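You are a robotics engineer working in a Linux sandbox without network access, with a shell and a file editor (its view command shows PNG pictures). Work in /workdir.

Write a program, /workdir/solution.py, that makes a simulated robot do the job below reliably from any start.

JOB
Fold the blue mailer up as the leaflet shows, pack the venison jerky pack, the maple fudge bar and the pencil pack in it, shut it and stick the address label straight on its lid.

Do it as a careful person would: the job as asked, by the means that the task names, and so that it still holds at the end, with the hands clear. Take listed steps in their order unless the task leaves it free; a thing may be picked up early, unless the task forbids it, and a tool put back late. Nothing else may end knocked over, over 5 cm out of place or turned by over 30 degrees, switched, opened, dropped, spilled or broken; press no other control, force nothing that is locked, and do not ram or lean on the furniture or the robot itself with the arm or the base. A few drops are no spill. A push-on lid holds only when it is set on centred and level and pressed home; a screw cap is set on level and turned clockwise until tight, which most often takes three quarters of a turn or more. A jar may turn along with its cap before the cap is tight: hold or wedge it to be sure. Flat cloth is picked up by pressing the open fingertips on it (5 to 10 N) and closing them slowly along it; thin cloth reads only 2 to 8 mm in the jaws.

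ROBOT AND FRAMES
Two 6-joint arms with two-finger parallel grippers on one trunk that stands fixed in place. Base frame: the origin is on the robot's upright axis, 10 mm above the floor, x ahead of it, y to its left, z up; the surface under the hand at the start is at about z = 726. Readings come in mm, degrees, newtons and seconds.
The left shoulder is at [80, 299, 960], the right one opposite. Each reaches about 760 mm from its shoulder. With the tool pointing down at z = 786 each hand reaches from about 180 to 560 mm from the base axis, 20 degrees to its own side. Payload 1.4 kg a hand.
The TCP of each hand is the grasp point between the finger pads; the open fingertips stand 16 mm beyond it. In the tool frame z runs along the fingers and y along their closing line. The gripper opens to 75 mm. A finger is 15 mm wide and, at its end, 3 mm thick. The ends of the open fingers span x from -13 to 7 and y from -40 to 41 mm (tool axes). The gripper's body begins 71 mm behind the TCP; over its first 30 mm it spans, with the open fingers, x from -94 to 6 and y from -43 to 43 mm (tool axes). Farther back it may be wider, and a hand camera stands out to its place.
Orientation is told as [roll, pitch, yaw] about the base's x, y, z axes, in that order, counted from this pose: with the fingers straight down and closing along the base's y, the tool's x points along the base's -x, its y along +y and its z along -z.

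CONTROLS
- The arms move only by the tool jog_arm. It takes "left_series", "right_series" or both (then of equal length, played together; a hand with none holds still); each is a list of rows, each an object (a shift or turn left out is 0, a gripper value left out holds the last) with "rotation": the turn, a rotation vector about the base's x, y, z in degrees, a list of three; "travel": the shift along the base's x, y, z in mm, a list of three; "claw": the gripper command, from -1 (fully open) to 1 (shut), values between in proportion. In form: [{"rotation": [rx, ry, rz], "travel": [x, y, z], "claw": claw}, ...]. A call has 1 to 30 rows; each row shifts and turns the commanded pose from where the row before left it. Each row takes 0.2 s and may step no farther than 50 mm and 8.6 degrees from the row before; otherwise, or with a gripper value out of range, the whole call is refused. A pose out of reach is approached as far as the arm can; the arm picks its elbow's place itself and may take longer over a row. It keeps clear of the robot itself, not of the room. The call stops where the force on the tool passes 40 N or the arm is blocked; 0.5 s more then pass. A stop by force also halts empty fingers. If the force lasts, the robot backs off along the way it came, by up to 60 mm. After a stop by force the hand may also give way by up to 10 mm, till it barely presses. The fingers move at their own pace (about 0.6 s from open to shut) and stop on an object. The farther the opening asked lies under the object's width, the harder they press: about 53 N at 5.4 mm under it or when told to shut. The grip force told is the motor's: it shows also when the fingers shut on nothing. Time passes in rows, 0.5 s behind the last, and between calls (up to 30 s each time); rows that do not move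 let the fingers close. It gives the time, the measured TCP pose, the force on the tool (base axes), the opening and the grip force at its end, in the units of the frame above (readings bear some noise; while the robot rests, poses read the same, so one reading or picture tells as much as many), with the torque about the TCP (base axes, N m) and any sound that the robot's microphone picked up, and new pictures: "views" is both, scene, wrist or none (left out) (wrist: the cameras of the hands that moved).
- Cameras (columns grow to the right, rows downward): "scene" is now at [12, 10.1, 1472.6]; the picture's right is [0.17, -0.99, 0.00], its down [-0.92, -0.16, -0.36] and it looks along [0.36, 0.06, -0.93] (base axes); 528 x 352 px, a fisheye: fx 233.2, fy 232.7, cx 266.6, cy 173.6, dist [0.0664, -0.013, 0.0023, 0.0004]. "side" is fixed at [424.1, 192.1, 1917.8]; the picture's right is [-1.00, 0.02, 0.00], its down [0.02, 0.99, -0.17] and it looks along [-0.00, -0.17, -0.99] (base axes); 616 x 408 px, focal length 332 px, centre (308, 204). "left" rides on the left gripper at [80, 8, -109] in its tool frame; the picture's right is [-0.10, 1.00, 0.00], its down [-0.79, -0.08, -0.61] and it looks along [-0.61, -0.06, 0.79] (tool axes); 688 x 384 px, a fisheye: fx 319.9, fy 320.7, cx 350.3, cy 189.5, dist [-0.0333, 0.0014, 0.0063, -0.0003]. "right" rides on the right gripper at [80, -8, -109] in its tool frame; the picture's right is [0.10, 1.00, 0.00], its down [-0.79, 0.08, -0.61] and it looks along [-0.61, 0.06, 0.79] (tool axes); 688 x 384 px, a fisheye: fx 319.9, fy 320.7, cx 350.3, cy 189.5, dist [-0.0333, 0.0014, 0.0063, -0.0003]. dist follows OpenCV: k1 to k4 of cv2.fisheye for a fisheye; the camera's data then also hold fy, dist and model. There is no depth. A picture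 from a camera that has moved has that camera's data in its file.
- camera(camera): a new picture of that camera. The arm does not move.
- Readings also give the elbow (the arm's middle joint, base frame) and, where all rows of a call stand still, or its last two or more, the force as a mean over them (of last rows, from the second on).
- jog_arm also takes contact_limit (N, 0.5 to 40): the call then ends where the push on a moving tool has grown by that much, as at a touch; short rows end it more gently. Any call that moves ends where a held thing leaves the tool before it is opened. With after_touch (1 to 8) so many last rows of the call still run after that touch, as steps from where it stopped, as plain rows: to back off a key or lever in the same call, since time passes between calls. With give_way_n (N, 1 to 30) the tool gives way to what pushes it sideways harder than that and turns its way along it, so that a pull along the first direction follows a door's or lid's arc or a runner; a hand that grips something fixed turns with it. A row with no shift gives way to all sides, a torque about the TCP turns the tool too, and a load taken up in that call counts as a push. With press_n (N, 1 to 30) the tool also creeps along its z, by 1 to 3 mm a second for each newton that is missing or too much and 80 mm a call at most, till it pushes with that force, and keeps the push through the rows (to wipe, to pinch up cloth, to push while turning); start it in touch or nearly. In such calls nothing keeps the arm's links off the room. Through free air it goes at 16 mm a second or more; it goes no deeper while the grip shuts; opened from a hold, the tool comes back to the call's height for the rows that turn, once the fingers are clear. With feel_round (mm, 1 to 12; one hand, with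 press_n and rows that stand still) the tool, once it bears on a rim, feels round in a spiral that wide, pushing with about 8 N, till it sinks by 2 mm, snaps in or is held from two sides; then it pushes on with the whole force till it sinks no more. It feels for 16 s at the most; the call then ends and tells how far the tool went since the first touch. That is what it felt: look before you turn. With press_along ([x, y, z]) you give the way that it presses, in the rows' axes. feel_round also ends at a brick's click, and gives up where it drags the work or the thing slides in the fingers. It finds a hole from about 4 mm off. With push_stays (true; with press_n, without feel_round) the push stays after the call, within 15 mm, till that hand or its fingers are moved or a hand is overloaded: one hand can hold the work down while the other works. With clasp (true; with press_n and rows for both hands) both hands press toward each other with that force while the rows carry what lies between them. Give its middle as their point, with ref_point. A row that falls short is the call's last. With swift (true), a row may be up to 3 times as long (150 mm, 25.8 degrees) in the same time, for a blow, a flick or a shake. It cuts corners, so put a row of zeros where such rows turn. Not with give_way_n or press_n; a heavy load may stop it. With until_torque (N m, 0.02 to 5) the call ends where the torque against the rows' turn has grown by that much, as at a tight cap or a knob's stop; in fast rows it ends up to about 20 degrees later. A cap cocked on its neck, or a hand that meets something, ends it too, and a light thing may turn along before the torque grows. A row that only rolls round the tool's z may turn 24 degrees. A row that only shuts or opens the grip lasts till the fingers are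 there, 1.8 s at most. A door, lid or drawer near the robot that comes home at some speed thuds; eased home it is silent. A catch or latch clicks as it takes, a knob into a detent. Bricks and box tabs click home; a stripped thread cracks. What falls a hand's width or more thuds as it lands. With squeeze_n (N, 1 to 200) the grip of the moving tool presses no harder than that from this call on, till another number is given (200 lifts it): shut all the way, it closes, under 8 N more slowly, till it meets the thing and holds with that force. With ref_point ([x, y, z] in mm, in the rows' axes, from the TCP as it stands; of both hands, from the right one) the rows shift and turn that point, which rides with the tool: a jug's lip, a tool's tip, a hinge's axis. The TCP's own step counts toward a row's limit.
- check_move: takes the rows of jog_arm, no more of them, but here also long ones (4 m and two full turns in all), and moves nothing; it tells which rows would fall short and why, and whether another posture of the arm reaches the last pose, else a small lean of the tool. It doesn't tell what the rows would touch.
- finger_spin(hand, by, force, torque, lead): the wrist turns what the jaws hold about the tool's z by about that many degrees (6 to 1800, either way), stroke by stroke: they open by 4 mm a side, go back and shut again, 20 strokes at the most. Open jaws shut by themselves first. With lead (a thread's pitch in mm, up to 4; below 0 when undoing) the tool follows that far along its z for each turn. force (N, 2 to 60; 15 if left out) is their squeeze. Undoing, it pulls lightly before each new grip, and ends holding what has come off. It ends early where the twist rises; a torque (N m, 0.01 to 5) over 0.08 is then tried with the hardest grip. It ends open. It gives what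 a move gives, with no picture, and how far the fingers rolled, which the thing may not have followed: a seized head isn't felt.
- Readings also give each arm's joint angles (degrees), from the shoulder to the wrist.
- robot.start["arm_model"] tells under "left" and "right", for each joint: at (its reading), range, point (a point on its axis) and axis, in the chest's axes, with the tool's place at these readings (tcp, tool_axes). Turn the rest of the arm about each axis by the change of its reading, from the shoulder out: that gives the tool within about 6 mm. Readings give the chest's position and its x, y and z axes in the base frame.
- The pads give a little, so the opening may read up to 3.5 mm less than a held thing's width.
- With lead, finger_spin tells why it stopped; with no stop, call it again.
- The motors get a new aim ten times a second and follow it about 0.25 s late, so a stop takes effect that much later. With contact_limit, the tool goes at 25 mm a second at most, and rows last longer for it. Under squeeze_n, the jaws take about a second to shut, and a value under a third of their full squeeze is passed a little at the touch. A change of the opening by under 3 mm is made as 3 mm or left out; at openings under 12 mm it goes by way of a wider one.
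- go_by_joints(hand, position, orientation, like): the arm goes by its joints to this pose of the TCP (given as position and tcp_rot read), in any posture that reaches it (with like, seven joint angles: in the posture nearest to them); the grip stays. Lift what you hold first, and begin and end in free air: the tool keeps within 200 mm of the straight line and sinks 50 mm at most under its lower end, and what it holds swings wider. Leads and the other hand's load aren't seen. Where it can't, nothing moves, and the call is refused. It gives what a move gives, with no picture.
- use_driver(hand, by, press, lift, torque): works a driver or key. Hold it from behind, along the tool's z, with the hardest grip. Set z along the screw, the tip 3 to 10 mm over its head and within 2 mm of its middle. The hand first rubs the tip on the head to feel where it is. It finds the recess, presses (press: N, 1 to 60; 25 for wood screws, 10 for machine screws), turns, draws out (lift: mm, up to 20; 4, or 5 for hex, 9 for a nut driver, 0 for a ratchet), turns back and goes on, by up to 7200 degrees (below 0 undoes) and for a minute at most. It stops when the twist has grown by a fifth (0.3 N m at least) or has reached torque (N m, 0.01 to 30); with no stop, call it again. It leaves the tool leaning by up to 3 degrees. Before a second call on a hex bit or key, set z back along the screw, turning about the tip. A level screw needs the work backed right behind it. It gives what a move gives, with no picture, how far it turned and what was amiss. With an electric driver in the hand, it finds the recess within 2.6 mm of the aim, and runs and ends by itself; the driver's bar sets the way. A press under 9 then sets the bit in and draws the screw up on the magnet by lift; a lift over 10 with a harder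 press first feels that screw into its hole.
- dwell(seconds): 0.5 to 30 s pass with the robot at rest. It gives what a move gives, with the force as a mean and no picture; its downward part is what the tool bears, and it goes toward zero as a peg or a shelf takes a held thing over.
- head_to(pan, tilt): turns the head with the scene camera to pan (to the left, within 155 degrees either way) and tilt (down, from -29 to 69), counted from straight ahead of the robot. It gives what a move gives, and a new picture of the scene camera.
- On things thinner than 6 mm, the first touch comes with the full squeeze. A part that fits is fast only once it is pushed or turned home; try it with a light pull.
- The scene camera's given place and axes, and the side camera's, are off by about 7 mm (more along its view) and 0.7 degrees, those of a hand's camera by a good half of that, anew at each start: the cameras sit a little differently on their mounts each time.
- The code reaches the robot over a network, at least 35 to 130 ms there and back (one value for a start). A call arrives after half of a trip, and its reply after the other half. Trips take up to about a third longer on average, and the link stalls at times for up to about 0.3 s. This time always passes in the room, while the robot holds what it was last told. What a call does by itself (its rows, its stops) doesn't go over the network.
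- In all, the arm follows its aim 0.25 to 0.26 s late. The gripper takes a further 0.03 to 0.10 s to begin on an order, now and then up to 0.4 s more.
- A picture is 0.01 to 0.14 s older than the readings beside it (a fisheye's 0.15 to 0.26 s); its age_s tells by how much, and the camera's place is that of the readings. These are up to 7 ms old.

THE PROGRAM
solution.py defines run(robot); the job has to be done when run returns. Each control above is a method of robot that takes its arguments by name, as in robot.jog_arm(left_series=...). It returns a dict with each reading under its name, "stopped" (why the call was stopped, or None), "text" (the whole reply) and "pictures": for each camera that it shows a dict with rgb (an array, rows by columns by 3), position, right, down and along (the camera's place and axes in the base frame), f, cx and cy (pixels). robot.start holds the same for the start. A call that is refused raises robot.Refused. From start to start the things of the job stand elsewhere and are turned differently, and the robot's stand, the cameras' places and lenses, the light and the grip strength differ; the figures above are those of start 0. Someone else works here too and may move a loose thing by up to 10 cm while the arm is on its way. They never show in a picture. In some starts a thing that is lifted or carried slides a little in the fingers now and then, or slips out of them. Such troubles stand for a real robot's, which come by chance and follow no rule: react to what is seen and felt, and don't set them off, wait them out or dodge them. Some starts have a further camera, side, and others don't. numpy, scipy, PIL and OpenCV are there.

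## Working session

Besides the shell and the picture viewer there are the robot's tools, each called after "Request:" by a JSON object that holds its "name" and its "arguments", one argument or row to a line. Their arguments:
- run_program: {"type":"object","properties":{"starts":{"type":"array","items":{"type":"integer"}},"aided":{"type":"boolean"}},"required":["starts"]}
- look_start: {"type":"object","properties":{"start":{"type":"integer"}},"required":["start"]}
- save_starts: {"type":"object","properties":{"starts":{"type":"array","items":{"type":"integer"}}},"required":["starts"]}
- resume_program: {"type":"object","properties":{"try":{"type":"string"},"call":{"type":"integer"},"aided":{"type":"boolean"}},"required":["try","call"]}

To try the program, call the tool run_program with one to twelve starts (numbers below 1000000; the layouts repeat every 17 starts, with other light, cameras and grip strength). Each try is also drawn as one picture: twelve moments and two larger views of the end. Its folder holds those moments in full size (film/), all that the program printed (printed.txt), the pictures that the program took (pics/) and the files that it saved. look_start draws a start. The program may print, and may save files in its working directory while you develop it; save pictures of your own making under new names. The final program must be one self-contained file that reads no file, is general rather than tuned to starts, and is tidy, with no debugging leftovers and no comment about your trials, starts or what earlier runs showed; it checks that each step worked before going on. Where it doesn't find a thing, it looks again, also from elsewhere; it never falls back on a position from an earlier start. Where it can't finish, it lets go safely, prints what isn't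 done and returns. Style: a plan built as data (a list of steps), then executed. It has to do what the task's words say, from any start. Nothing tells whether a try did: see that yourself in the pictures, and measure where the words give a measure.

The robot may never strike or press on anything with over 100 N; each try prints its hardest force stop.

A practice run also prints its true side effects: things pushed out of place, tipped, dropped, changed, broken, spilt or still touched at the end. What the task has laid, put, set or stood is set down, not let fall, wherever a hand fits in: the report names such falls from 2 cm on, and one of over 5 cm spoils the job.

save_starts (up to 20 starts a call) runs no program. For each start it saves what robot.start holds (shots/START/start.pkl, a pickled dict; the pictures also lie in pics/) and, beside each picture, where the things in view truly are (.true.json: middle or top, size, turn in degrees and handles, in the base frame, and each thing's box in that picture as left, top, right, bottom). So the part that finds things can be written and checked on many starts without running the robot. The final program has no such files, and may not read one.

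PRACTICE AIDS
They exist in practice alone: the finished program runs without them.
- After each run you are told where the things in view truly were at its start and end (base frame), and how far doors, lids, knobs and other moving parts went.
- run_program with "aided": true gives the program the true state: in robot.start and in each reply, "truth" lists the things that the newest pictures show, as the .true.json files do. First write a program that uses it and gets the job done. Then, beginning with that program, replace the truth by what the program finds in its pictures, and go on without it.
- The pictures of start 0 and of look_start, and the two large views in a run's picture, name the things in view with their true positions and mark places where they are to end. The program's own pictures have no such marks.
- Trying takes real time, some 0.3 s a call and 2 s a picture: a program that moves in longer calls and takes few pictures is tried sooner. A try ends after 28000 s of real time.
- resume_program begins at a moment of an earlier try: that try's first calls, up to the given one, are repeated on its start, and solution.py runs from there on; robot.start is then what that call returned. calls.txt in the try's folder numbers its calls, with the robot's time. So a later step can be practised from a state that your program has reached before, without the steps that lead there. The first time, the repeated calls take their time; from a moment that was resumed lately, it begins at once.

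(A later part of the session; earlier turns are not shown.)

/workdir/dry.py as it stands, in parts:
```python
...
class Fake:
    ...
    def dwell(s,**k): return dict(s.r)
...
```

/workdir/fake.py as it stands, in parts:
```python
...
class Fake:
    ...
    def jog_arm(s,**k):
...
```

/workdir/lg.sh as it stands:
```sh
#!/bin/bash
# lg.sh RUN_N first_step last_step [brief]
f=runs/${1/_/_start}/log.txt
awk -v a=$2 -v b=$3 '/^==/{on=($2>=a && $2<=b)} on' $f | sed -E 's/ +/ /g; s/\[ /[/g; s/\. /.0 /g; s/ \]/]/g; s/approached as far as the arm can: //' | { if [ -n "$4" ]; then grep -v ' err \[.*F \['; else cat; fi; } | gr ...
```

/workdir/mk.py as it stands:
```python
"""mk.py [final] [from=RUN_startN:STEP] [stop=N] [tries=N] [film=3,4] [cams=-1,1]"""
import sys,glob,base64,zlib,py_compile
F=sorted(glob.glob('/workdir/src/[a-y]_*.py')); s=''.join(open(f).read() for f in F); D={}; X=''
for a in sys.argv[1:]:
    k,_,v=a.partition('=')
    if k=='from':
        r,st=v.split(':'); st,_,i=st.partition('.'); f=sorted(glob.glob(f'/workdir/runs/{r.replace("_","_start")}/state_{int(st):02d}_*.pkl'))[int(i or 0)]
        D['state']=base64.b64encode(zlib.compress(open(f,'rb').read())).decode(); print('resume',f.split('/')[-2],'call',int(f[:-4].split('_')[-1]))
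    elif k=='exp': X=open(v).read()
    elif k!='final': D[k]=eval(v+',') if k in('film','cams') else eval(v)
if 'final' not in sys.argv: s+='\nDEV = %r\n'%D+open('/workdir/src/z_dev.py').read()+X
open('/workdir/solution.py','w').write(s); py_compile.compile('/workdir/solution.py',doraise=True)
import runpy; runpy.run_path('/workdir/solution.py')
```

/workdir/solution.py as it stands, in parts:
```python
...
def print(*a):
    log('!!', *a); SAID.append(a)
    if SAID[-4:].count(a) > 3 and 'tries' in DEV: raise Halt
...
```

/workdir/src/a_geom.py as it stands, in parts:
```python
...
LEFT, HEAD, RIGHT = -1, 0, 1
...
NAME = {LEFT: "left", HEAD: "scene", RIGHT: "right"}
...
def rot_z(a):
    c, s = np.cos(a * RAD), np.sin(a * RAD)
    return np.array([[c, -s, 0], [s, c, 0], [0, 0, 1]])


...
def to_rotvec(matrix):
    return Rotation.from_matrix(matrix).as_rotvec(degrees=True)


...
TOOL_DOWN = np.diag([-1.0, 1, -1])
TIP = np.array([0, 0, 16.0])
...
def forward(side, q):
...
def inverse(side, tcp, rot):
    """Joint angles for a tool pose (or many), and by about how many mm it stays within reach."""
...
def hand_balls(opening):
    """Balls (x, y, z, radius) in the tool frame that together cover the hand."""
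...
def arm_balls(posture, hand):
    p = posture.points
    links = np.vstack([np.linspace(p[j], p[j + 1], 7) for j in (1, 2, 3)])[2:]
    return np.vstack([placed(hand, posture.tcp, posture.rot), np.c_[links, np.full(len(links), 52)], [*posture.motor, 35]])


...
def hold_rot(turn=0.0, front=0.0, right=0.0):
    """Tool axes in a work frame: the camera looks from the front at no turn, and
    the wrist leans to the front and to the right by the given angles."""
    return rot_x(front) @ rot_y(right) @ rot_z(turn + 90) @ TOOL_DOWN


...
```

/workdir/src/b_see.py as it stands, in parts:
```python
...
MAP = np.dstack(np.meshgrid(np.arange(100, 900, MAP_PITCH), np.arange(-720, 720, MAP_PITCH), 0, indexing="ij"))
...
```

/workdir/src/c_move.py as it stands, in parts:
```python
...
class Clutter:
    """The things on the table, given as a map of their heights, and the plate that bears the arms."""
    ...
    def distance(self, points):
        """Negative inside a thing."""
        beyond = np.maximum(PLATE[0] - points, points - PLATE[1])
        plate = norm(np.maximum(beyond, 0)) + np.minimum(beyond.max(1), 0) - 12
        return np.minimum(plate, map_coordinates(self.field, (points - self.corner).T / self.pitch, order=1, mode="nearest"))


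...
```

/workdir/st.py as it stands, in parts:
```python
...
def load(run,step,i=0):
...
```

```bash
cd /workdir && for n in 247 248; do grep -v -E '^(right|chest)' runs/076_start2/text$n.txt | sed -E 's/([0-9]\.[0-9]{2})[0-9]+/\1/g' | cut -c1-900; done; for r in 075_10 075_11 075_9 072_7 071_5 074_3 076_15 076_6; do echo $r; ./lg.sh $r 9 9 | grep -B3 -A1 -m1 click | sed -E 's/blue[^t]*t[0-9]+ //' | tr '\n' ' ' | sed -E 's/ [0-9]{3} (t[0-9]+ l )?/ /g' | cut -c1-260; echo; done
```

```text
t: 489.7
left_position: [375.5, 20.9, 769.8]
left_tcp_rot: [-3.0, -34.6, 5.6]
left_ft_force: [0.3, -1.1, 1.6]
left_ft_torque: [0.05, -0.02, -0.02]
left_grip_width: 16.0
left_finger_force: 0.5
left_joint angles: [47.1, 34.3, 0.0, 115.0, 5.6, 114.8, 46.1]
left_elbow: [175.0, 177.1, 1177.9]
left hand out of reach, approached as far as the arm can: row 1 (row 1: the arm can't take that pose from this posture; short by 0.0 mm and 8.0 degrees)
left joints allow a turn about the tool's z of: [170.0, -70.0]
head pan, tilt: [0.1, 65.9]{'left_series': [{'travel': [-2.34e-08, -2.09e-07, 1.53e-08], 'rotation': [-3.89e-08, 2.82e-08, 1.21e-08], 'claw': 0.57}, {'travel': [-2.34e-08, -2.09e-07, 1.53e-08], 'rotation': [-3.89e-08, 2.82e-08, 1.21e-08]}, {'travel': [0.0, 0.0, 0.0], 'rotation': [-4.18e-16, 3.53e-15, 3.32e-16]}, {'travel': [0.0, 0.0, 0.0], 'rotation': [-4.18e-16, 3.53e-15, 3.32e-16]}, {'travel': [0.0, 0.0, 0.0], 'rotation': [-4.18e-16, 3.53e-15, 3.32e-16]}, {'travel': [0.0, 0.0, 0.0], 'rotation': [-4.18e-16, 3.53e-15, 3.32e-16]}, {'travel': [6.31, -6.02, 6.16], 'rotation': [-1.17, -1.33, 0.02]}, {'travel': [7.10, -6.74, 6.78], 'rotation': [-1.37, -1.55, 0.04]}, {'travel': [6.52, -6.08, 6.96], 'rotation': [-1.23, -1.43, 0.05]}], 'squeeze_n': 200}
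t: 490.7
left_position: [380.2, 19.5, 773.5]
left_tcp_rot: [-8.6, -38.7, 9.8]
left_ft_force: [-1.7, 2.5, 10.1]
left_ft_torque: [0.0, 0.41, -0.05]
left_grip_width: 16.0
left_finger_force: 0.3
left_joint angles: [47.1, 32.4, 0.0, 120.3, -3.6, 115.9, 46.6]
left_elbow: [170.1, 182.0, 1182.9]
left joints allow a turn about the tool's z of: [170.0, -70.0]
head pan, tilt: [0.1, 65.9]
stops so far: 1, the hardest at 56 N
stopped in row 1 (left hand): the force on the tool passed its limit at 56 N (the readings are from after the stop); the commanded pose is now the measured one{'left_series': [{'travel': [-7.49, 9.28, -9.30], 'rotation': [2.69, 1.49, -1.08], 'claw': 0.57}], 'squeeze_n': 200}
075_10
 [-92.3 -1.5 16.6] err [3.7 2.5 2.6] F [-5.1 -4.6 5.0] g 8.9  liw=101 lwt=80  [-90.5 -47.8 79.8] err [2.7 3.4 1.3] F [-0.6 -2.5 26.8] g 10.0  liw=88 lwt=91 heard click, click  [-90.8 -48.6 80.6] err [2.3 2.6 2.0] F [-2.9 -2.9 1.3] g 15.9 

075_11
 [-81.9 0.8 16.3] err [2.1 4.8 1.3] F [-1.6 -1.6 2.2] g 33.0  liw=110 lwt=70  [-91.8 -2.0 14.2] err [4.2 2.0 0.2] F [-5.7 -4.0 6.9] g 9.0  liw=95 lwt=85 heard click, click  [-89.7 -47.5 78.8] err [3.4 3.7 0.3] F [1.7 -0.0 28.5] g 9.9 

075_9
 [-81.2 -0.9 16.8] err [2.8 3.1 1.8] F [-1.2 -1.7 2.4] g 31.9  liw=110  [-90.8 -2.6 15.8] err [5.2 1.4 1.8] F [-4.6 -0.7 6.2] g 8.7  liw=100 lwt=80 heard click, click  [-88.7 -48.6 78.9] err [4.5 2.6 0.3] F [3.5 -2.9 27.3] g 9.8 

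072_7
 [-81.9 0.8 17.1] err [2.1 4.8 2.1] F [-1.7 -2.2 2.8] g 32.8  liw=109  [-90.8 -1.2 17.0] err [5.2 2.8 1.0] F [-4.6 0.4 3.1] g 8.6  liw=91 lwt=89 heard click, click  [-91.2 -5.4 8.8] err [3.8 -1.4 -0.2] F [0.2 1.3 22.4] g 13.6 

071_5
 [-81.3 0.5 17.8] err [2.7 4.5 2.8] F [-1.3 -1.3 2.2] g 32.8  liw=108 lwt=72  [-90.8 -2.2 18.3] err [5.2 1.8 2.3] F [-4.7 -4.8 2.8] g 8.8  liw=94 lwt=85 heard click, click  [-90.7 -6.8 8.3] err [4.3 -2.8 -0.7] F [0.4 -1.5 22.8] g 13.9 

074_3
 [-82.2 0.8 18.4] err [1.8 4.8 3.4] F [-2.8 -1.4 2.3] g 31.7  liw=111 lwt=69  [-93.0 -0.8 17.2] err [3.0 3.2 3.2] F [-7.2 -0.6 6.6] g 8.8  liw=100 lwt=80 heard click, click  [-89.4 -47.8 80.6] err [3.7 3.4 2.1] F [0.3 -0.1 26.7] g 9.9 

076_15
 [-80.5 -0.2 15.8] err [3.5 3.8 0.8] F [-1.8 -0.5 2.4] g 31.6  liw=108  [-90.6 -2.5 14.2] err [5.4 1.5 0.2] F [-5.3 -4.1 3.6] g 9.0  liw=98 lwt=82 heard click, click  [-88.6 -48.4 78.4] err [4.5 2.8 -0.1] F [2.0 0.6 27.6] g 10.0 

076_6
 [-81.3 -0.3 17.9] err [2.7 3.7 2.9] F [-0.2 -0.2 1.7] g 31.4  liw=109 lwt=71  [-90.7 -1.1 17.1] err [5.3 2.9 3.1] F [-4.8 -4.6 3.3] g 8.6  liw=94 lwt=86 heard click, click  [-89.5 -45.0 81.6] err [3.6 6.2 3.0] F [1.0 -1.0 26.6] g 9.6 
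```

```bash
cd /workdir && ./lg.sh 076_12 1 4 b | grep -E 'drag|reach|inspect|spare|==|!!' | sed -E 's/inspect ([0-9.]+) (\[[^]]*\]).*/i\1 \2/; s/out of reach, //; s/row [0-9]+ \(//' | cut -c1-150 | awk '{printf "%s |", $0} /==/{print ""}' | sed -E 's/ 72[0-9]\.[0-9]//g; s/\.[0-9]( |\])/\1/g' | cut -c1-1500; ./lg.sh 076_6 2 2 | grep -B5 -A3 -m1 stopped | cut -c1-170
```

```text
== 1 lift the front wall's edge call 64 t97 |
 drag to [349 -66] -180 |!! lift the front wall's edge: a move would leave the arm's reach | 78 i0.97 [260 -176 -83] |== 1 lift the front wall's edge call 78 t119 |
 drag to [381 -143] -139 | 94 i0.97 [318 -132 -108] | drag to [382 -181] -137 | 110 i0.97 [383 -171 -132] | spare 12 lying -2 | 122 i0.97 [382 -169 -132] |== 2 fold the front wall up call 122 t206 |
 drag to [319 -109] -126 | 138 i0.97 [330 -108 -127] | drag to [293 -147] -58 | 154 i0.97 [285 -131 -67] | drag to [305 -118] -54 | 169 i0.97 [299 -119 -59] | drag to [314 -107] -56 | 184 i0.97 [308 -109 -59] | spare -2 lying -6 | 189 ["left hand row 8: the arm would meet the robot's body; short by 9 mm and 2 degrees)"] | 190 ["left hand row 1: the arm would meet the robot's body; short by 43 mm and 8 degrees)"] | 191 ["left hand row 1: the arm would meet the robot's body; short by 42 mm and 8 degrees)"] | 192 ["left hand row 1: the arm would meet the robot's body; short by 44 mm and 8 degrees)"] | 193 ["right hand row 2: the arm would meet the robot's body; short by 4 mm and 0 degrees)"] |!! settle left 199 [15 -27 21] | 205 i0.97 [307 -107 -59] |== 2 fold the front wall up call 205 t354 |
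 drag to [313 -110] -56 | 220 i0.97 [311 -115 -55] | spare 3 lying -2 | 221 ['right hand row 9: joint 6 at its end (1 is at the shoulder); short by 10 mm and 3 degrees)'] | 222 ['right hand row 1: joint 6 at its end (1 is at the shoulder); short by 6 mm and 3 degrees)'] | 223 ['right hand row 1: joint 6 at its end (1 is at the shoulder); short by 4 mm and 2 degrees)'] | 228 ["left hand row 8: the arm would meet the robot's body; short by 13 mm and 3 degrees)"] | 229 ["left hand row 1: the arm would meet the robot's body; short by 43 mm and 8 degrees)"] | 230 ["left hand row 1: the arm would meet the robot's body; short by 43 mm and 8 degrees)"] | 231 ["left hand row 1: the arm would meet the robot's body; short by 43 mm and 8 degrees)"] |!! settle left 238 [14 -23 14] | 244 i0.96 [317 -113 -52] |== 3 fold the right front ear in call 244 t428 |
 drag to [313 -176] -84 | 260 i0.96 [315 -172 -76] | drag to [312 -175] -84 | 275 i0.96 [321 -172 -78] | drag to [314 -176] -84 | 290 i0.96 [323 -172 -79] | spare 3 lying -5 | 309 i0.95 [324 -172 -79] |== 4 fold the left front ear in call 309 t545 |
 drag to [305 -167] -99 | 324 i0.95 [315 -170 -93] | drag to [299 -144] -97 | 339 i0.96 [297 -145 -98] | drag to [300 -139] -97 | 354 i0.96 [299 -141 -98] | drag to [300 -140] -97 | 369 i0.95 [299 -142 -98] | spare -14 lying 9 |!! fold the left front ear in: a pose is out of reach | 376 i0.95 [299 -142 -98] |== 4 fold the left front ear in call 376 t653 |
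 drag to [300 -140] -97 | 391 i0.96 [299 -141 -98] | drag to [299 -142] -97 | 406 i0.96 [299 -142 -97] | drag to [300 -144] -97 | 421 i0.96 [300 -143 -97] | spare -12 lying 8 |!! fold the left front ear in: a pose is out of reach | 428 i0.95 [299 -143 -97] |== 4 fold the left front ear in call 428 t738 |
 spare -12 lying 8 |!! fold the left front ear in: a pose is out of reach | 435 i0.95 [299 -143 -97] |== 4 fold the left front ear in call 435 t746 |
 spare -12 lying 8 |!! fold the left front ear in: a pose is out of reach |!! halt |
 115 t201 l [-159.0 65.0 44.2] err [0.8 -2.3 -8.8] F [0.3 0.8 -2.1] g 0.0
 115 t201 r [100.9 7.3 45.5] err [1.3 -0.8 -7.5] F [0.0 0.7 -2.0] g 0.0
 123 inspect 0.97 [338.8 -101.3 731.8 -61.7] err [-2.2 1.7 -3.2 0.3] fit 0.98
 spare 24 lying 16
 127 peek [337.0 -101.7 731.8 -61.6] err [-4.0 1.3 -3.2 0.4] fit 0.90
 128 blue[342, -104, 736] y-62 t0 ['stopped in row 9 (left hand): the force on the tool passed its limit at 45 N (the readings are from after the stop); the com
 128 t218 l [-33.1 44.0 3.6] err [0.0 0.0 0.] F [-2.5 -0.0 9.9] g 0.0
!! fold the front wall up: stopped in row 9 (left hand): the force on the tool passed its limit at 45 N (the readings are from after the stop); the commanded po
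 129 t219 l [-32.9 43.9 3.8] err [0.2 -0.1 0.2] F [-2.8 0.4 8.7] g 0.0
```

```bash
cd /workdir && cat src/a_geom.py > solution.py && cat >> solution.py <<'E'
import pickle
def rp(reply, side):
    return np.array(reply[NAME[side] + "_position"], float), Rotation.from_euler("xyz", reply[NAME[side] + "_tcp_rot"], degrees=True).as_matrix() @ TOOL_DOWN
def run(robot):
    f=open('log.txt','w')
    def sh(tag,r): print(tag,r.get('left_position'),r.get('left_tcp_rot'),r.get('left_ft_force'),r.get('left_grip_width'),[l[:230] for l in r['text'].split('\n') if 'row' in l],file=f,flush=True)
    sh('start',robot.start)
    sh('chk0',robot.check_move(left_series=[{}]))
    sh('jog0',robot.jog_arm(left_series=[{},{}]))
    sh('jogtiny',robot.jog_arm(left_series=[{'travel': [-2.34e-08, -2.09e-07, 1.53e-08], 'rotation': [-3.89e-08, 2.82e-08, 1.21e-08]},{}]))
    sh('open',robot.jog_arm(left_series=[{'claw':0.57},{},{},{}],squeeze_n=200))
    sh('unpush',robot.jog_arm(left_series=[{'travel': [6.31, -6.02, 6.16], 'rotation': [-1.17, -1.33, 0.02]}, {'travel': [7.10, -6.74, 6.78], 'rotation': [-1.37, -1.55, 0.04]}, {'travel': [6.52, -6.08, 6.96], 'rotation': [-1.23, -1.43, 0.05]}]))
    sh('wait',robot.dwell(seconds=1))
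    sh('up',robot.jog_arm(left_series=[{'claw':-1},{},{}]+[{'travel':[0,3,10]}]*14))
    sh('up',robot.jog_arm(right_series=[{'claw':0.6},{},{}]+[{'travel':[-3,0,10]}]*9+[{'travel':[0,-40,10]}]*9))
    out=[]; rng=np.random.default_rng(0)
    P0=np.array([420,150,950.]); R0=rot_z(-90)@hold_rot(0,10)
    sh('gbj',robot.go_by_joints(hand='left',position=P0.tolist(),orientation=Rotation.from_matrix(R0@TOOL_DOWN).as_euler('xyz',degrees=True).tolist()))
    sh('shut',robot.jog_arm(left_series=[{'claw':1},{},{}]))
    for k in range(36):
        turn,front,right=rng.uniform([-95,-10,-35],[30,45,10]); y=rng.uniform(-50,200); z=rng.uniform(728,830); R=rot_z(-90)@hold_rot(turn,front,right)
        if inverse(LEFT,np.array([260,y,z])-R@TIP,R)[1]<10: continue
        lo,hi=180,400; why=''
        for i in range(7):
            x=(lo+hi)/2; P=np.array([400,y,z])-R@TIP
            t=robot.check_move(left_series=[{'travel':(P-P0).tolist(),'rotation':to_rotvec(R@R0.T).tolist()},{'travel':[x-400,0,0]}])['text']
            if 'short by' in t: lo=x; why=t
            else: hi=x
        out.append((hi,y,z,turn,front,right,why))
    pickle.dump(out,open('out.pkl','wb'))
E
```

```text
(no output)
```

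Request:
{"name": "resume_program", "arguments": {
  "try": "076_start2",
  "call": 246,
  "aided": true
}}

```text
start 2: the program ran to its end; ended at 533 s after 234 calls; force stops 0; side effects: none; picture: runs/077_start2/film.png
truly, at the start (base frame, mm): blue mailer middle [453.0, -109.0, 731.0], turned -42.0 degrees; venison jerky pack middle [606.0, 253.0, 742.0], turned 99.0 degrees; blue mailer inside top [456.0, -106.0, 733.0], turned -42.0 degrees; maple fudge bar middle [527.0, 243.0, 742.0], turned 97.0 degrees; pencil pack middle [448.0, 234.0, 742.0], turned 95.0 degrees; address label middle [404.0, -452.0, 805.0], turned -102.0 degrees; label feeder middle [444.0, -460.0, 767.0], turned -102.0 degrees; blue mailer right front ear middle [479.0, -260.0, 731.0], turned to -0.0 degrees (shut 90.0, open 0.0); blue mailer front wall middle [389.0, -179.0, 731.0], turned to 0.0 degrees (shut 90.0, open 0.0); treat tray middle [527.0, 243.0, 734.0], turned 97.0 degrees
truly, at the end (base frame, mm): blue mailer middle [351.0, -128.0, 769.0], turned -82.0 degrees; venison jerky pack middle [638.0, 268.0, 742.0], turned 101.0 degrees; blue mailer inside top [355.0, -128.0, 767.0], turned -82.0 degrees; maple fudge bar middle [559.0, 256.0, 742.0], turned 99.0 degrees; pencil pack middle [480.0, 244.0, 742.0], turned 97.0 degrees; address label middle [404.0, -452.0, 805.0], turned -102.0 degrees; blue mailer left wall top middle [368.0, 20.0, 815.0], turned to 40.6 degrees (shut 90.0, open 0.0); label feeder middle [444.0, -460.0, 767.0], turned -102.0 degrees; blue mailer left inner wall middle [384.0, -11.0, 829.0], turned to 64.8 degrees (shut 90.0, open 0.0); blue mailer left outer wall middle [351.0, -5.0, 790.0], turned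 to 50.6 degrees (shut 90.0, open 0.0); blue mailer left front ear middle [332.0, -32.0, 822.0], turned to 83.7 degrees (shut 90.0, open 0.0); blue mailer right inner wall middle [381.0, -340.0, 770.0], turned to 0.0 degrees (shut 90.0, open 0.0); blue mailer left back ear middle [417.0, -21.0, 758.0], turned to 85.5 degrees (shut 90.0, open 0.0); treat tray middle [561.0, 257.0, 734.0], turned 99.0 degrees; blue mailer left lid wing middle [509.0, 10.0, 731.0], turned to 0.0 degrees (shut 90.0, open 0.0); blue mailer right wall top middle [376.0, -301.0, 769.0], turned to 0.2 degrees (shut 90.0, open 0.0)
truly, parts that move: blue mailer right front ear turns from 90 (shut) to 0 (open) degrees: -0 at the start, -71.7 to 143 on the way, 83 at the end; blue mailer front wall turns from 90 (shut) to 0 (open) degrees: 0 at the start, 0 to 159.3 on the way, 82.7 at the end; blue mailer left back ear turns from 90 (shut) to 0 (open) degrees: 0 at the start, 0 to 146.7 on the way, 85.5 at the end; blue mailer left outer wall turns from 90 (shut) to 0 (open) degrees: -0 at the start, -0 to 90.3 on the way, 50.6 at the end; blue mailer left wall top turns from 90 (shut) to 0 (open) degrees: 0 at the start, 0 to 71.3 on the way, 40.6 at the end; blue mailer left lid wing turns from 90 (shut) to 0 (open) degrees: 0 at the start, -2.6 to 0.5 on the way, 0 at the end; blue mailer left inner wall turns from 90 (shut) to 0 (open) degrees: 0 at the start, 0 to 112.9 on the way, 64.8 at the end; blue mailer back wall turns from 90 (shut) to 0 (open) degrees: -0 at the start, -0 to 92.3 on the way, 39.5 at the end
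```

```bash
cd /workdir && cut -c1-250 runs/077_start2/log.txt; python3 mk.py; cat > tq.py <<'E'
from st import *
for x,y,z,t,f,r,why in pickle.load(open('runs/077_start2/out.pkl','rb')):
    R=rot_z(-90)@hold_rot(t,f,r); q,m=inverse(LEFT,np.array([x,y,z])-R@TIP,R); H=hand_balls(0); b=arm_balls(forward(LEFT,q),H)
    d=Clutter(np.zeros(MAP.shape[:2]),0).distance(b[:,:3])-b[:,3]; i=d.argmin()
    print(np.int32([x,y,z,t,f,r]),round(d[i]),np.int32(H[i] if i<len(H) else i-len(H)),np.int32(b[i,[0,2]]),re.findall(r'row \d: ([^;]*)',why)[-1:][0][-14:] if why else '')
E
python3 tq.py | tr -s ' '
```

```text
start [369.3, 26.2, 760.1] [-1.4, -33.3, 4.5] [-2.1, 0.9, 28.2] 9.8 []
chk0 None None None None ['every row is in reach']
jog0 [369.3, 26.2, 760.1] [-1.4, -33.3, 4.5] [-1.0, 0.0, 27.5] 9.8 []
jogtiny [369.3, 26.2, 760.1] [-1.4, -33.3, 4.5] [-1.0, -0.3, 27.5] 9.8 []
open [375.6, 21.0, 769.8] [-3.0, -34.6, 5.7] [-0.5, -0.2, 0.1] 16.0 ["left hand out of reach, approached as far as the arm can: row 1 (row 1: the arm can't take that pose from this posture; short by 0.0 mm and 8.0 degrees)"]
unpush [378.9, 22.2, 773.3] [-10.3, -39.6, 11.2] [-1.3, -3.0, 20.5] 15.6 []
wait [378.9, 22.1, 773.6] [-10.4, -39.7, 11.3] [-1.8, -2.2, 22.4] 15.6 []
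up [372.7, 69.9, 901.1] [-7.9, -38.4, 8.9] [-0.7, -0.3, -2.4] 74.5 []
up [373.0, 69.3, 902.3] [-8.0, -38.5, 9.0] [1.4, -0.5, -1.3] 74.5 []
gbj [420.8, 149.7, 950.7] [0.0, -10.5, 0.0] [-3.9, 1.5, -1.9] 74.5 []
shut [419.9, 150.6, 949.3] [0.0, -10.0, 0.1] [-0.4, 0.3, -0.9] 0.0 []
[181 -45 810 -15 4 -33] -21 [ 82 0 -125 24] [ 93 910] 
[186 85 823 19 23 -2] -28 [ -1 8 -46 11] [160 879] e robot's body
[400 -41 802 6 -9 3] 15 0 [141 974] the shoulder)
[262 24 771 -73 37 -10] -41 [ -44 0 -135 44] [177 902] e robot's body
[181 111 790 -91 -3 -4] -28 [-12 -28 -90 20] [159 898] 
[315 121 794 -47 44 9] -30 [ 82 0 -125 24] [171 860] e robot's body
[265 130 781 -8 11 -28] -38 [ 82 0 -125 24] [163 880] e robot's body
[217 183 764 -56 16 5] -39 [ 82 0 -125 24] [132 891] e robot's body
[193 34 767 -23 7 -8] -40 [ 82 0 -125 24] [101 891] e robot's body
[181 -28 812 16 2 -6] -13 [ -1 11 -61 12] [176 887] 
[181 -35 762 3 3 4] -33 [ 82 0 -125 24] [ 92 897] 
[221 7 733 -76 14 0] -38 18 [185 911] e robot's body
[235 95 758 -44 0 -30] -26 [ 82 0 -125 24] [174 848] e robot's body
[248 41 738 -11 0 7] -35 [ 82 0 -125 24] [165 879] e robot's body
[226 187 774 -41 24 9] -46 [ 82 0 -125 24] [110 885] e robot's body
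[284 146 770 0 17 -11] -36 [ 82 0 -125 24] [165 877] e robot's body
[202 -21 802 -3 29 6] -46 [ 82 0 -125 24] [ 62 885] e robot's body
[181 172 811 24 -1 8] -9 [ -1 11 -61 12] [180 889] 
[190 180 755 -35 2 1] -37 [ 82 0 -125 24] [116 893] e robot's body
[192 -39 802 -27 14 6] -27 [-12 -28 -90 20] [164 900] e robot's body
[400 -46 805 -18 -8 -2] 16 0 [140 975] the shoulder)
[212 90 754 -51 13 8] -44 [ 82 0 -125 24] [128 887] e robot's body
[260 -18 757 -64 38 -24] -48 18 [161 911] e robot's body
[300 90 757 -21 20 1] -22 [ 82 0 -125 24] [179 863] e robot's body
[296 189 765 -43 34 -6] -29 [ 82 0 -125 24] [171 840] e robot's body
[291 -13 769 -25 22 3] -32 [ 82 0 -125 24] [168 872] e robot's body
[181 53 812 18 -7 2] -1 [ -1 4 -16 9] [185 844] 
[222 113 755 -93 10 -31] -29 [-76 -28 -90 20] [167 877] e robot's body
[198 194 807 -47 13 -13] -17 [ 82 0 -125 24] [115 914] e robot's body
[202 170 780 -56 4 3] -20 [-12 -28 -90 20] [176 882] e robot's body
[283 -4 817 -51 44 -20] -30 [ 82 0 -125 24] [170 859] e robot's body
[198 181 804 6 26 8] -40 [ 82 0 -125 24] [ 63 891] e robot's body
```

```bash
cd /workdir && wc -l src/*.py && cat src/c_move.py
```

```text
   309 src/a_geom.py
   346 src/b_see.py
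   265 src/c_move.py
   142 src/d_things.py
   420 src/e_job.py
   482 src/f_plan.py
   114 src/z_dev.py
  2078 total


# ---------------------------------------------------------------- motion

UP = np.array([0, 0, 1.0])
NO_PUSH = np.zeros(3)
NO_LOAD = np.zeros((0, 4))
OPEN = 75

# Where a point of the tool is to go, and how hard it is to push there.  What is left out stays.
Aim = namedtuple("Aim", "side at rot jaws point push pace rows", defaults=(None, None, None, None, None, 30, 1))
Row = namedtuple("Row", "reading push jaws point")


def down(force):
    return np.array([0, 0, -force])


def backed(aim, distance, **more):
    """The aim, drawn back along the fingers."""
    return aim._replace(at=aim.at - distance * aim.rot[:, 2], **more)


def joints_for(aim, frame):
    rot = frame.axes @ aim.rot
    return inverse(aim.side, frame.to_base(aim.at) - rot @ aim.point, rot)


class Clutter:
    """The things on the table, given as a map of their heights, and the plate that bears the arms."""

    def __init__(self, heights, table):
        self.heights, self.corner, self.pitch = heights, MAP[0, 0] + [0, 0, table], 2 * MAP_PITCH
        solid = heights[::2, ::2, None] > np.arange(0, 400, self.pitch)
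        self.field = np.full(solid.shape, 400.0)
        if solid.any():
            self.field = self.pitch * (distance_transform_edt(~solid) - distance_transform_edt(solid) + solid)

    def distance(self, points):
        """Negative inside a thing."""
        beyond = np.maximum(PLATE[0] - points, points - PLATE[1])
        plate = norm(np.maximum(beyond, 0)) + np.minimum(beyond.max(1), 0) - 12
        return np.minimum(plate, map_coordinates(self.field, (points - self.corner).T / self.pitch, order=1, mode="nearest"))


class Arm:
    """What one arm was last asked to do, and the commands that make it do so."""

    def __init__(self, side, reply):
        self.side = side
        self.jaws = reply[NAME[side] + "_grip_width"]
        self.read(reply)
        self.wanted = Row(self.reading, NO_PUSH, self.jaws, TIP)
        self.lead = np.zeros(6)
        self.sent = self.pose

    def read(self, reply):
        self.pose = read_pose(reply, self.side)
        self.reading = inverse(self.side, *self.pose)[0]
        self.opening = reply[NAME[self.side] + "_grip_width"]
        self.force = np.array(reply[NAME[self.side] + "_ft_force"])
        self.torque = np.array(reply[NAME[self.side] + "_ft_torque"])

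    def give_in(self):
        """After a stop the robot holds the pose that it reads."""
        self.wanted = self.wanted._replace(reading=self.reading, push=NO_PUSH)
        self.sent, self.lead, self.jaws = self.pose, np.zeros(6), None

    @property
    def lag(self):
        """The way from where the hand is to where it should be."""
        return forward(self.side, self.wanted.reading).tcp - self.pose[0]

    def command(self, row):
        """The pose to command so that the soft joints come to the row's pose with its push."""
        arm = forward(self.side, row.reading)
        torques = push_torques(arm, arm.tcp + arm.rot @ row.point, row.push)
        self.lead = np.clip(self.lead + (row.reading - self.wanted.reading) / 2, -SERVO_LAG, SERVO_LAG)
        return forward(self.side, row.reading + self.lead + torques / SERVO_STIFFNESS / RAD)[:2]

    def step(self, row):
        """One row of jog_arm toward the given one, and whether it gets there."""
        tcp, rot = self.command(row)
        travel, rotation = tcp - self.sent[0], to_rotvec(rot @ self.sent[1].T)
        excess = max(1, norm(travel) / 49, norm(rotation) / 8.4)
        travel, rotation = travel / excess, rotation / excess
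        self.sent, self.wanted = (self.sent[0] + travel, from_rotvec(rotation) @ self.sent[1]), row
        step = {"travel": travel.tolist(), "rotation": rotation.tolist()}
        if row.jaws != self.jaws:
            self.jaws, step["claw"] = row.jaws, float(np.clip(1 - 2 * row.jaws / OPEN, -1, 1))
        return step, excess == 1


class Rig:
    """Both arms and the cameras, moved in true coordinates."""

    def __init__(self, robot):
        self.robot = robot
        self.arms = {side: Arm(side, robot.start) for side in SIDES}
        mounts = {}
        for side, arm in self.arms.items():
            eye, axes = given_pose(robot.start["pictures"][NAME[side]])
            mounts[side] = (eye - arm.pose[0]) @ arm.pose[1], arm.pose[1].T @ axes
        self.belief = Belief(mounts)
        self.casts = dict.fromkeys(NAME, 1.0)
        self.clutter = Clutter(np.zeros(MAP.shape[:2]), 0)
        self.clicks = 0
        self.random = np.random.default_rng(0)

    def call(self, control, **arguments):
        try:
            reply = getattr(self.robot, control)(**arguments)
        except self.robot.Refused as refusal:
            raise Trouble(f"{control} was refused: {refusal}")
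        if "left_position" in reply:
            for arm in self.arms.values():
                arm.read(reply)
        self.clicks += str(reply.get("heard")).count("click")
        return reply

    def posture(self, side):
        arm = self.arms[side]
        return forward(side, self.belief.from_reading(side, arm.reading, arm.wanted.push))

    def balls(self, side):
        return arm_balls(self.posture(side), hand_balls(round(self.arms[side].opening)))

    def place_of(self, side, frame=None):
        arm = self.posture(side)
        return (frame or self.belief.frame).to_local(arm.tcp + arm.rot @ self.arms[side].wanted.point)

    def picture(self, side):
        picture = self.call("camera", camera=NAME[side])["pictures"][NAME[side]]
        arm = self.arms.get(side)
        view = View(side, picture, arm and arm.reading, arm and arm.wanted.push, self.casts[side])
        self.belief.place(view)
        view.mask_robot(np.vstack([self.balls(LEFT), self.balls(RIGHT)]))
        return view

    def play(self, rows, **options):
        """Send rows, each a dict by side.  Where a call merely ends early or falls short, it is taken up again."""
        rows, hitches = list(rows), 0
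        while rows:
            series, numbers, done = {side: [] for row in rows for side in row}, [], 0
            while done < len(rows) and len(numbers) < 30:
                steps = {side: self.arms[side].step(rows[done].get(side, self.arms[side].wanted)) for side in series}
                for side in series:
                    series[side].append(steps[side][0])
                numbers.append(done)
                done += all(arrived for _, arrived in steps.values())
            reply = self.call("jog_arm", **{NAME[side] + "_series": series[side] for side in series}, **options)
            if reply["stopped"] or "out of reach" in reply["text"]:
                hitches += 1
                astray = max(norm(self.arms[side].lag) for side in series) > 8
                for side in SIDES if "force" in str(reply["stopped"]) else series:
                    self.arms[side].give_in()
                let_go = re.search(r"stopped in row (\d+).*held thing left", reply["text"])
                if (reply["stopped"] and not let_go) or (hitches > 3 and astray):
                    raise Trouble(reply["stopped"] or "a pose was out of reach")
                if hitches <= 3:
                    done = numbers[:int(let_go[1]) if let_go else None][-1]
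            rows = rows[done:]

    def settle(self, side):
        """Bring the arm's commanded pose back to the one on record, from which stops and pressing take it."""
        tcp, rot = self.arms[side].sent
        self.call("go_by_joints", hand=NAME[side], position=tcp.tolist(),
                  orientation=Rotation.from_matrix(rot @ TOOL_DOWN).as_euler("xyz", degrees=True).tolist())

    def resolve(self, aim, last, frame):
        """An aim's start and end in the base frame, each as place of the point, axes and push."""
        point = last.point if aim.point is None else np.array(aim.point, float)
        arm = forward(aim.side, self.belief.from_reading(aim.side, last.reading, last.push))
        start = arm.tcp + arm.rot @ point, arm.rot, last.push
        end = (start[0] if aim.at is None else frame.to_base(aim.at),
               start[1] if aim.rot is None else frame.axes @ aim.rot,
               start[2] if aim.push is None else frame.axes @ aim.push)
        return start, end, last._replace(point=point, jaws=last.jaws if aim.jaws is None else aim.jaws)

    def rows_for(self, steps, frame):
        """Rows for straight moves through the steps, and the least margin of the joints."""
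        last = {side: arm.wanted for side, arm in self.arms.items()}
        rows, margins = [], []
        for step in steps:
            aims = [step] if isinstance(step, Aim) else step
            legs = [(aim, *self.resolve(aim, last[aim.side], frame)) for aim in aims]
            count = int(np.ceil(max(
                max(aim.rows, norm(b[0] - a[0]) / aim.pace, norm(to_rotvec(b[1] @ a[1].T)) / 6, norm(b[2] - a[2]) / 9)
                for aim, a, b, _ in legs) - 0.02))
            for share in np.arange(1, count + 1) / count:
                for aim, a, b, row in legs:
                    rot = from_rotvec(share * to_rotvec(b[1] @ a[1].T)) @ a[1]
                    place, push = a[0] + share * (b[0] - a[0]), a[2] + share * (b[2] - a[2])
                    joints, margin = inverse(aim.side, place - rot @ row.point, rot)
                    last[aim.side] = row._replace(reading=self.belief.to_reading(aim.side, joints, push), push=push)
                    margins.append(margin)
                rows.append({aim.side: last[aim.side] for aim in aims})
        return rows, min(margins)

    def move(self, *steps, frame=None, **options):
        """Go straight through the steps; a step is an aim, or a list of aims for both hands."""
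        rows, margin = self.rows_for(steps, frame or self.belief.frame)
        if margin < -6:
            raise Trouble("a move would leave the arm's reach")
        self.play(rows, **options)

    def clearance_test(self, side, opening, load=NO_LOAD):
        """A function that tells how far the arm stays from everything at given joint angles."""
        card, others = cKDTree(card_points(*self.belief.poses())), self.balls(-side)
        hand = np.vstack([hand_balls(round(opening)), load])

        def clearance(joints):
            balls = arm_balls(forward(side, joints), hand)
            centres = balls[:, :3]
            distances = (card.query(centres, distance_upper_bound=120)[0], self.clutter.distance(centres),
                         centres[:, 2] - self.belief.table)
            return min((distances - balls[:, 3]).min(), gap(balls, others) - 10)

        return clearance

    def route(self, side, goal, clearance, room):
        """Joint angles, row by row, of a short way that keeps `room` from everything."""
        limits = JOINT_RANGE.T + [[6], [-6]]
        corners = straight = np.linspace(self.belief.from_reading(side, self.arms[side].wanted.reading, NO_PUSH), goal, 4)
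        at_start, at_goal = clearance(corners[0]), clearance(goal)
        best = None
        for attempt in range(400):
            trial = corners.copy()
            if attempt:
                which = (slice(1, 2), slice(2, 3), slice(1, 3))[attempt % 3]
                inward = (straight - corners)[which] * self.random.uniform(0, 0.5, 6) * (attempt % 2)
                jitter = self.random.normal(0, 2 + 16 * self.random.random() ** 2, 6)
                trial[which] = np.clip(trial[which] + inward + jitter, *limits)
            way = np.vstack([joint_steps(side, a, b) for a, b in zip(trial, trial[1:])])
            gone = np.cumsum(norm(np.diff(way, axis=0, prepend=trial[:1]) * [1, 1, 1, 0.5, 0.5, 0.4]))
            needed = np.minimum(room, np.minimum(at_start + gone, at_goal + gone[-1] - gone) - 4)
            lack = np.maximum(needed - [clearance(joints) for joints in way], 0)
            cost = np.sum(lack + lack ** 2 / 2) + gone[-1]
            if best is None or cost < best[0]:
                best, corners = (cost, way, lack.max()), trial
            if best[2] < 3 + attempt / 40 and not 0 < attempt < 60:
                return best[1]
        raise Trouble("there is no free way for the arm")

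    def travel(self, *aims, frame=None, room=25, load=NO_LOAD):
        """Take hands through free air to their aims, one after the other."""
        for aim in aims:
            arm = self.arms[aim.side]
            _, (place, rot, _), row = self.resolve(aim, arm.wanted, frame or self.belief.frame)
            goal, margin = inverse(aim.side, place - rot @ row.point, rot)
            if margin < -6:
                raise Trouble("a pose is out of reach")
            way = self.route(aim.side, goal, self.clearance_test(aim.side, max(row.jaws, arm.opening), load), room)
            readings = [self.belief.to_reading(aim.side, joints, NO_PUSH) for joints in [*way, goal, goal]]
            self.play({aim.side: row._replace(reading=reading, push=NO_PUSH)} for reading in readings)
            if norm(arm.lag) > 7:
                self.settle(aim.side)


def joint_steps(side, start, end):
    """Joint angles after start, up to end, about a brisk row apart."""
    poses = [forward(side, joints) for joints in np.linspace(start, end, 4)]
    rows = max(max(norm(b.tcp - a.tcp) / 40, norm(cv2.Rodrigues(b.rot @ a.rot.T)[0].T)[0] / (7.5 * RAD))
               for a, b in zip(poses, poses[1:]))
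    return np.linspace(start, end, int(3 * rows) + 2)[1:]
```

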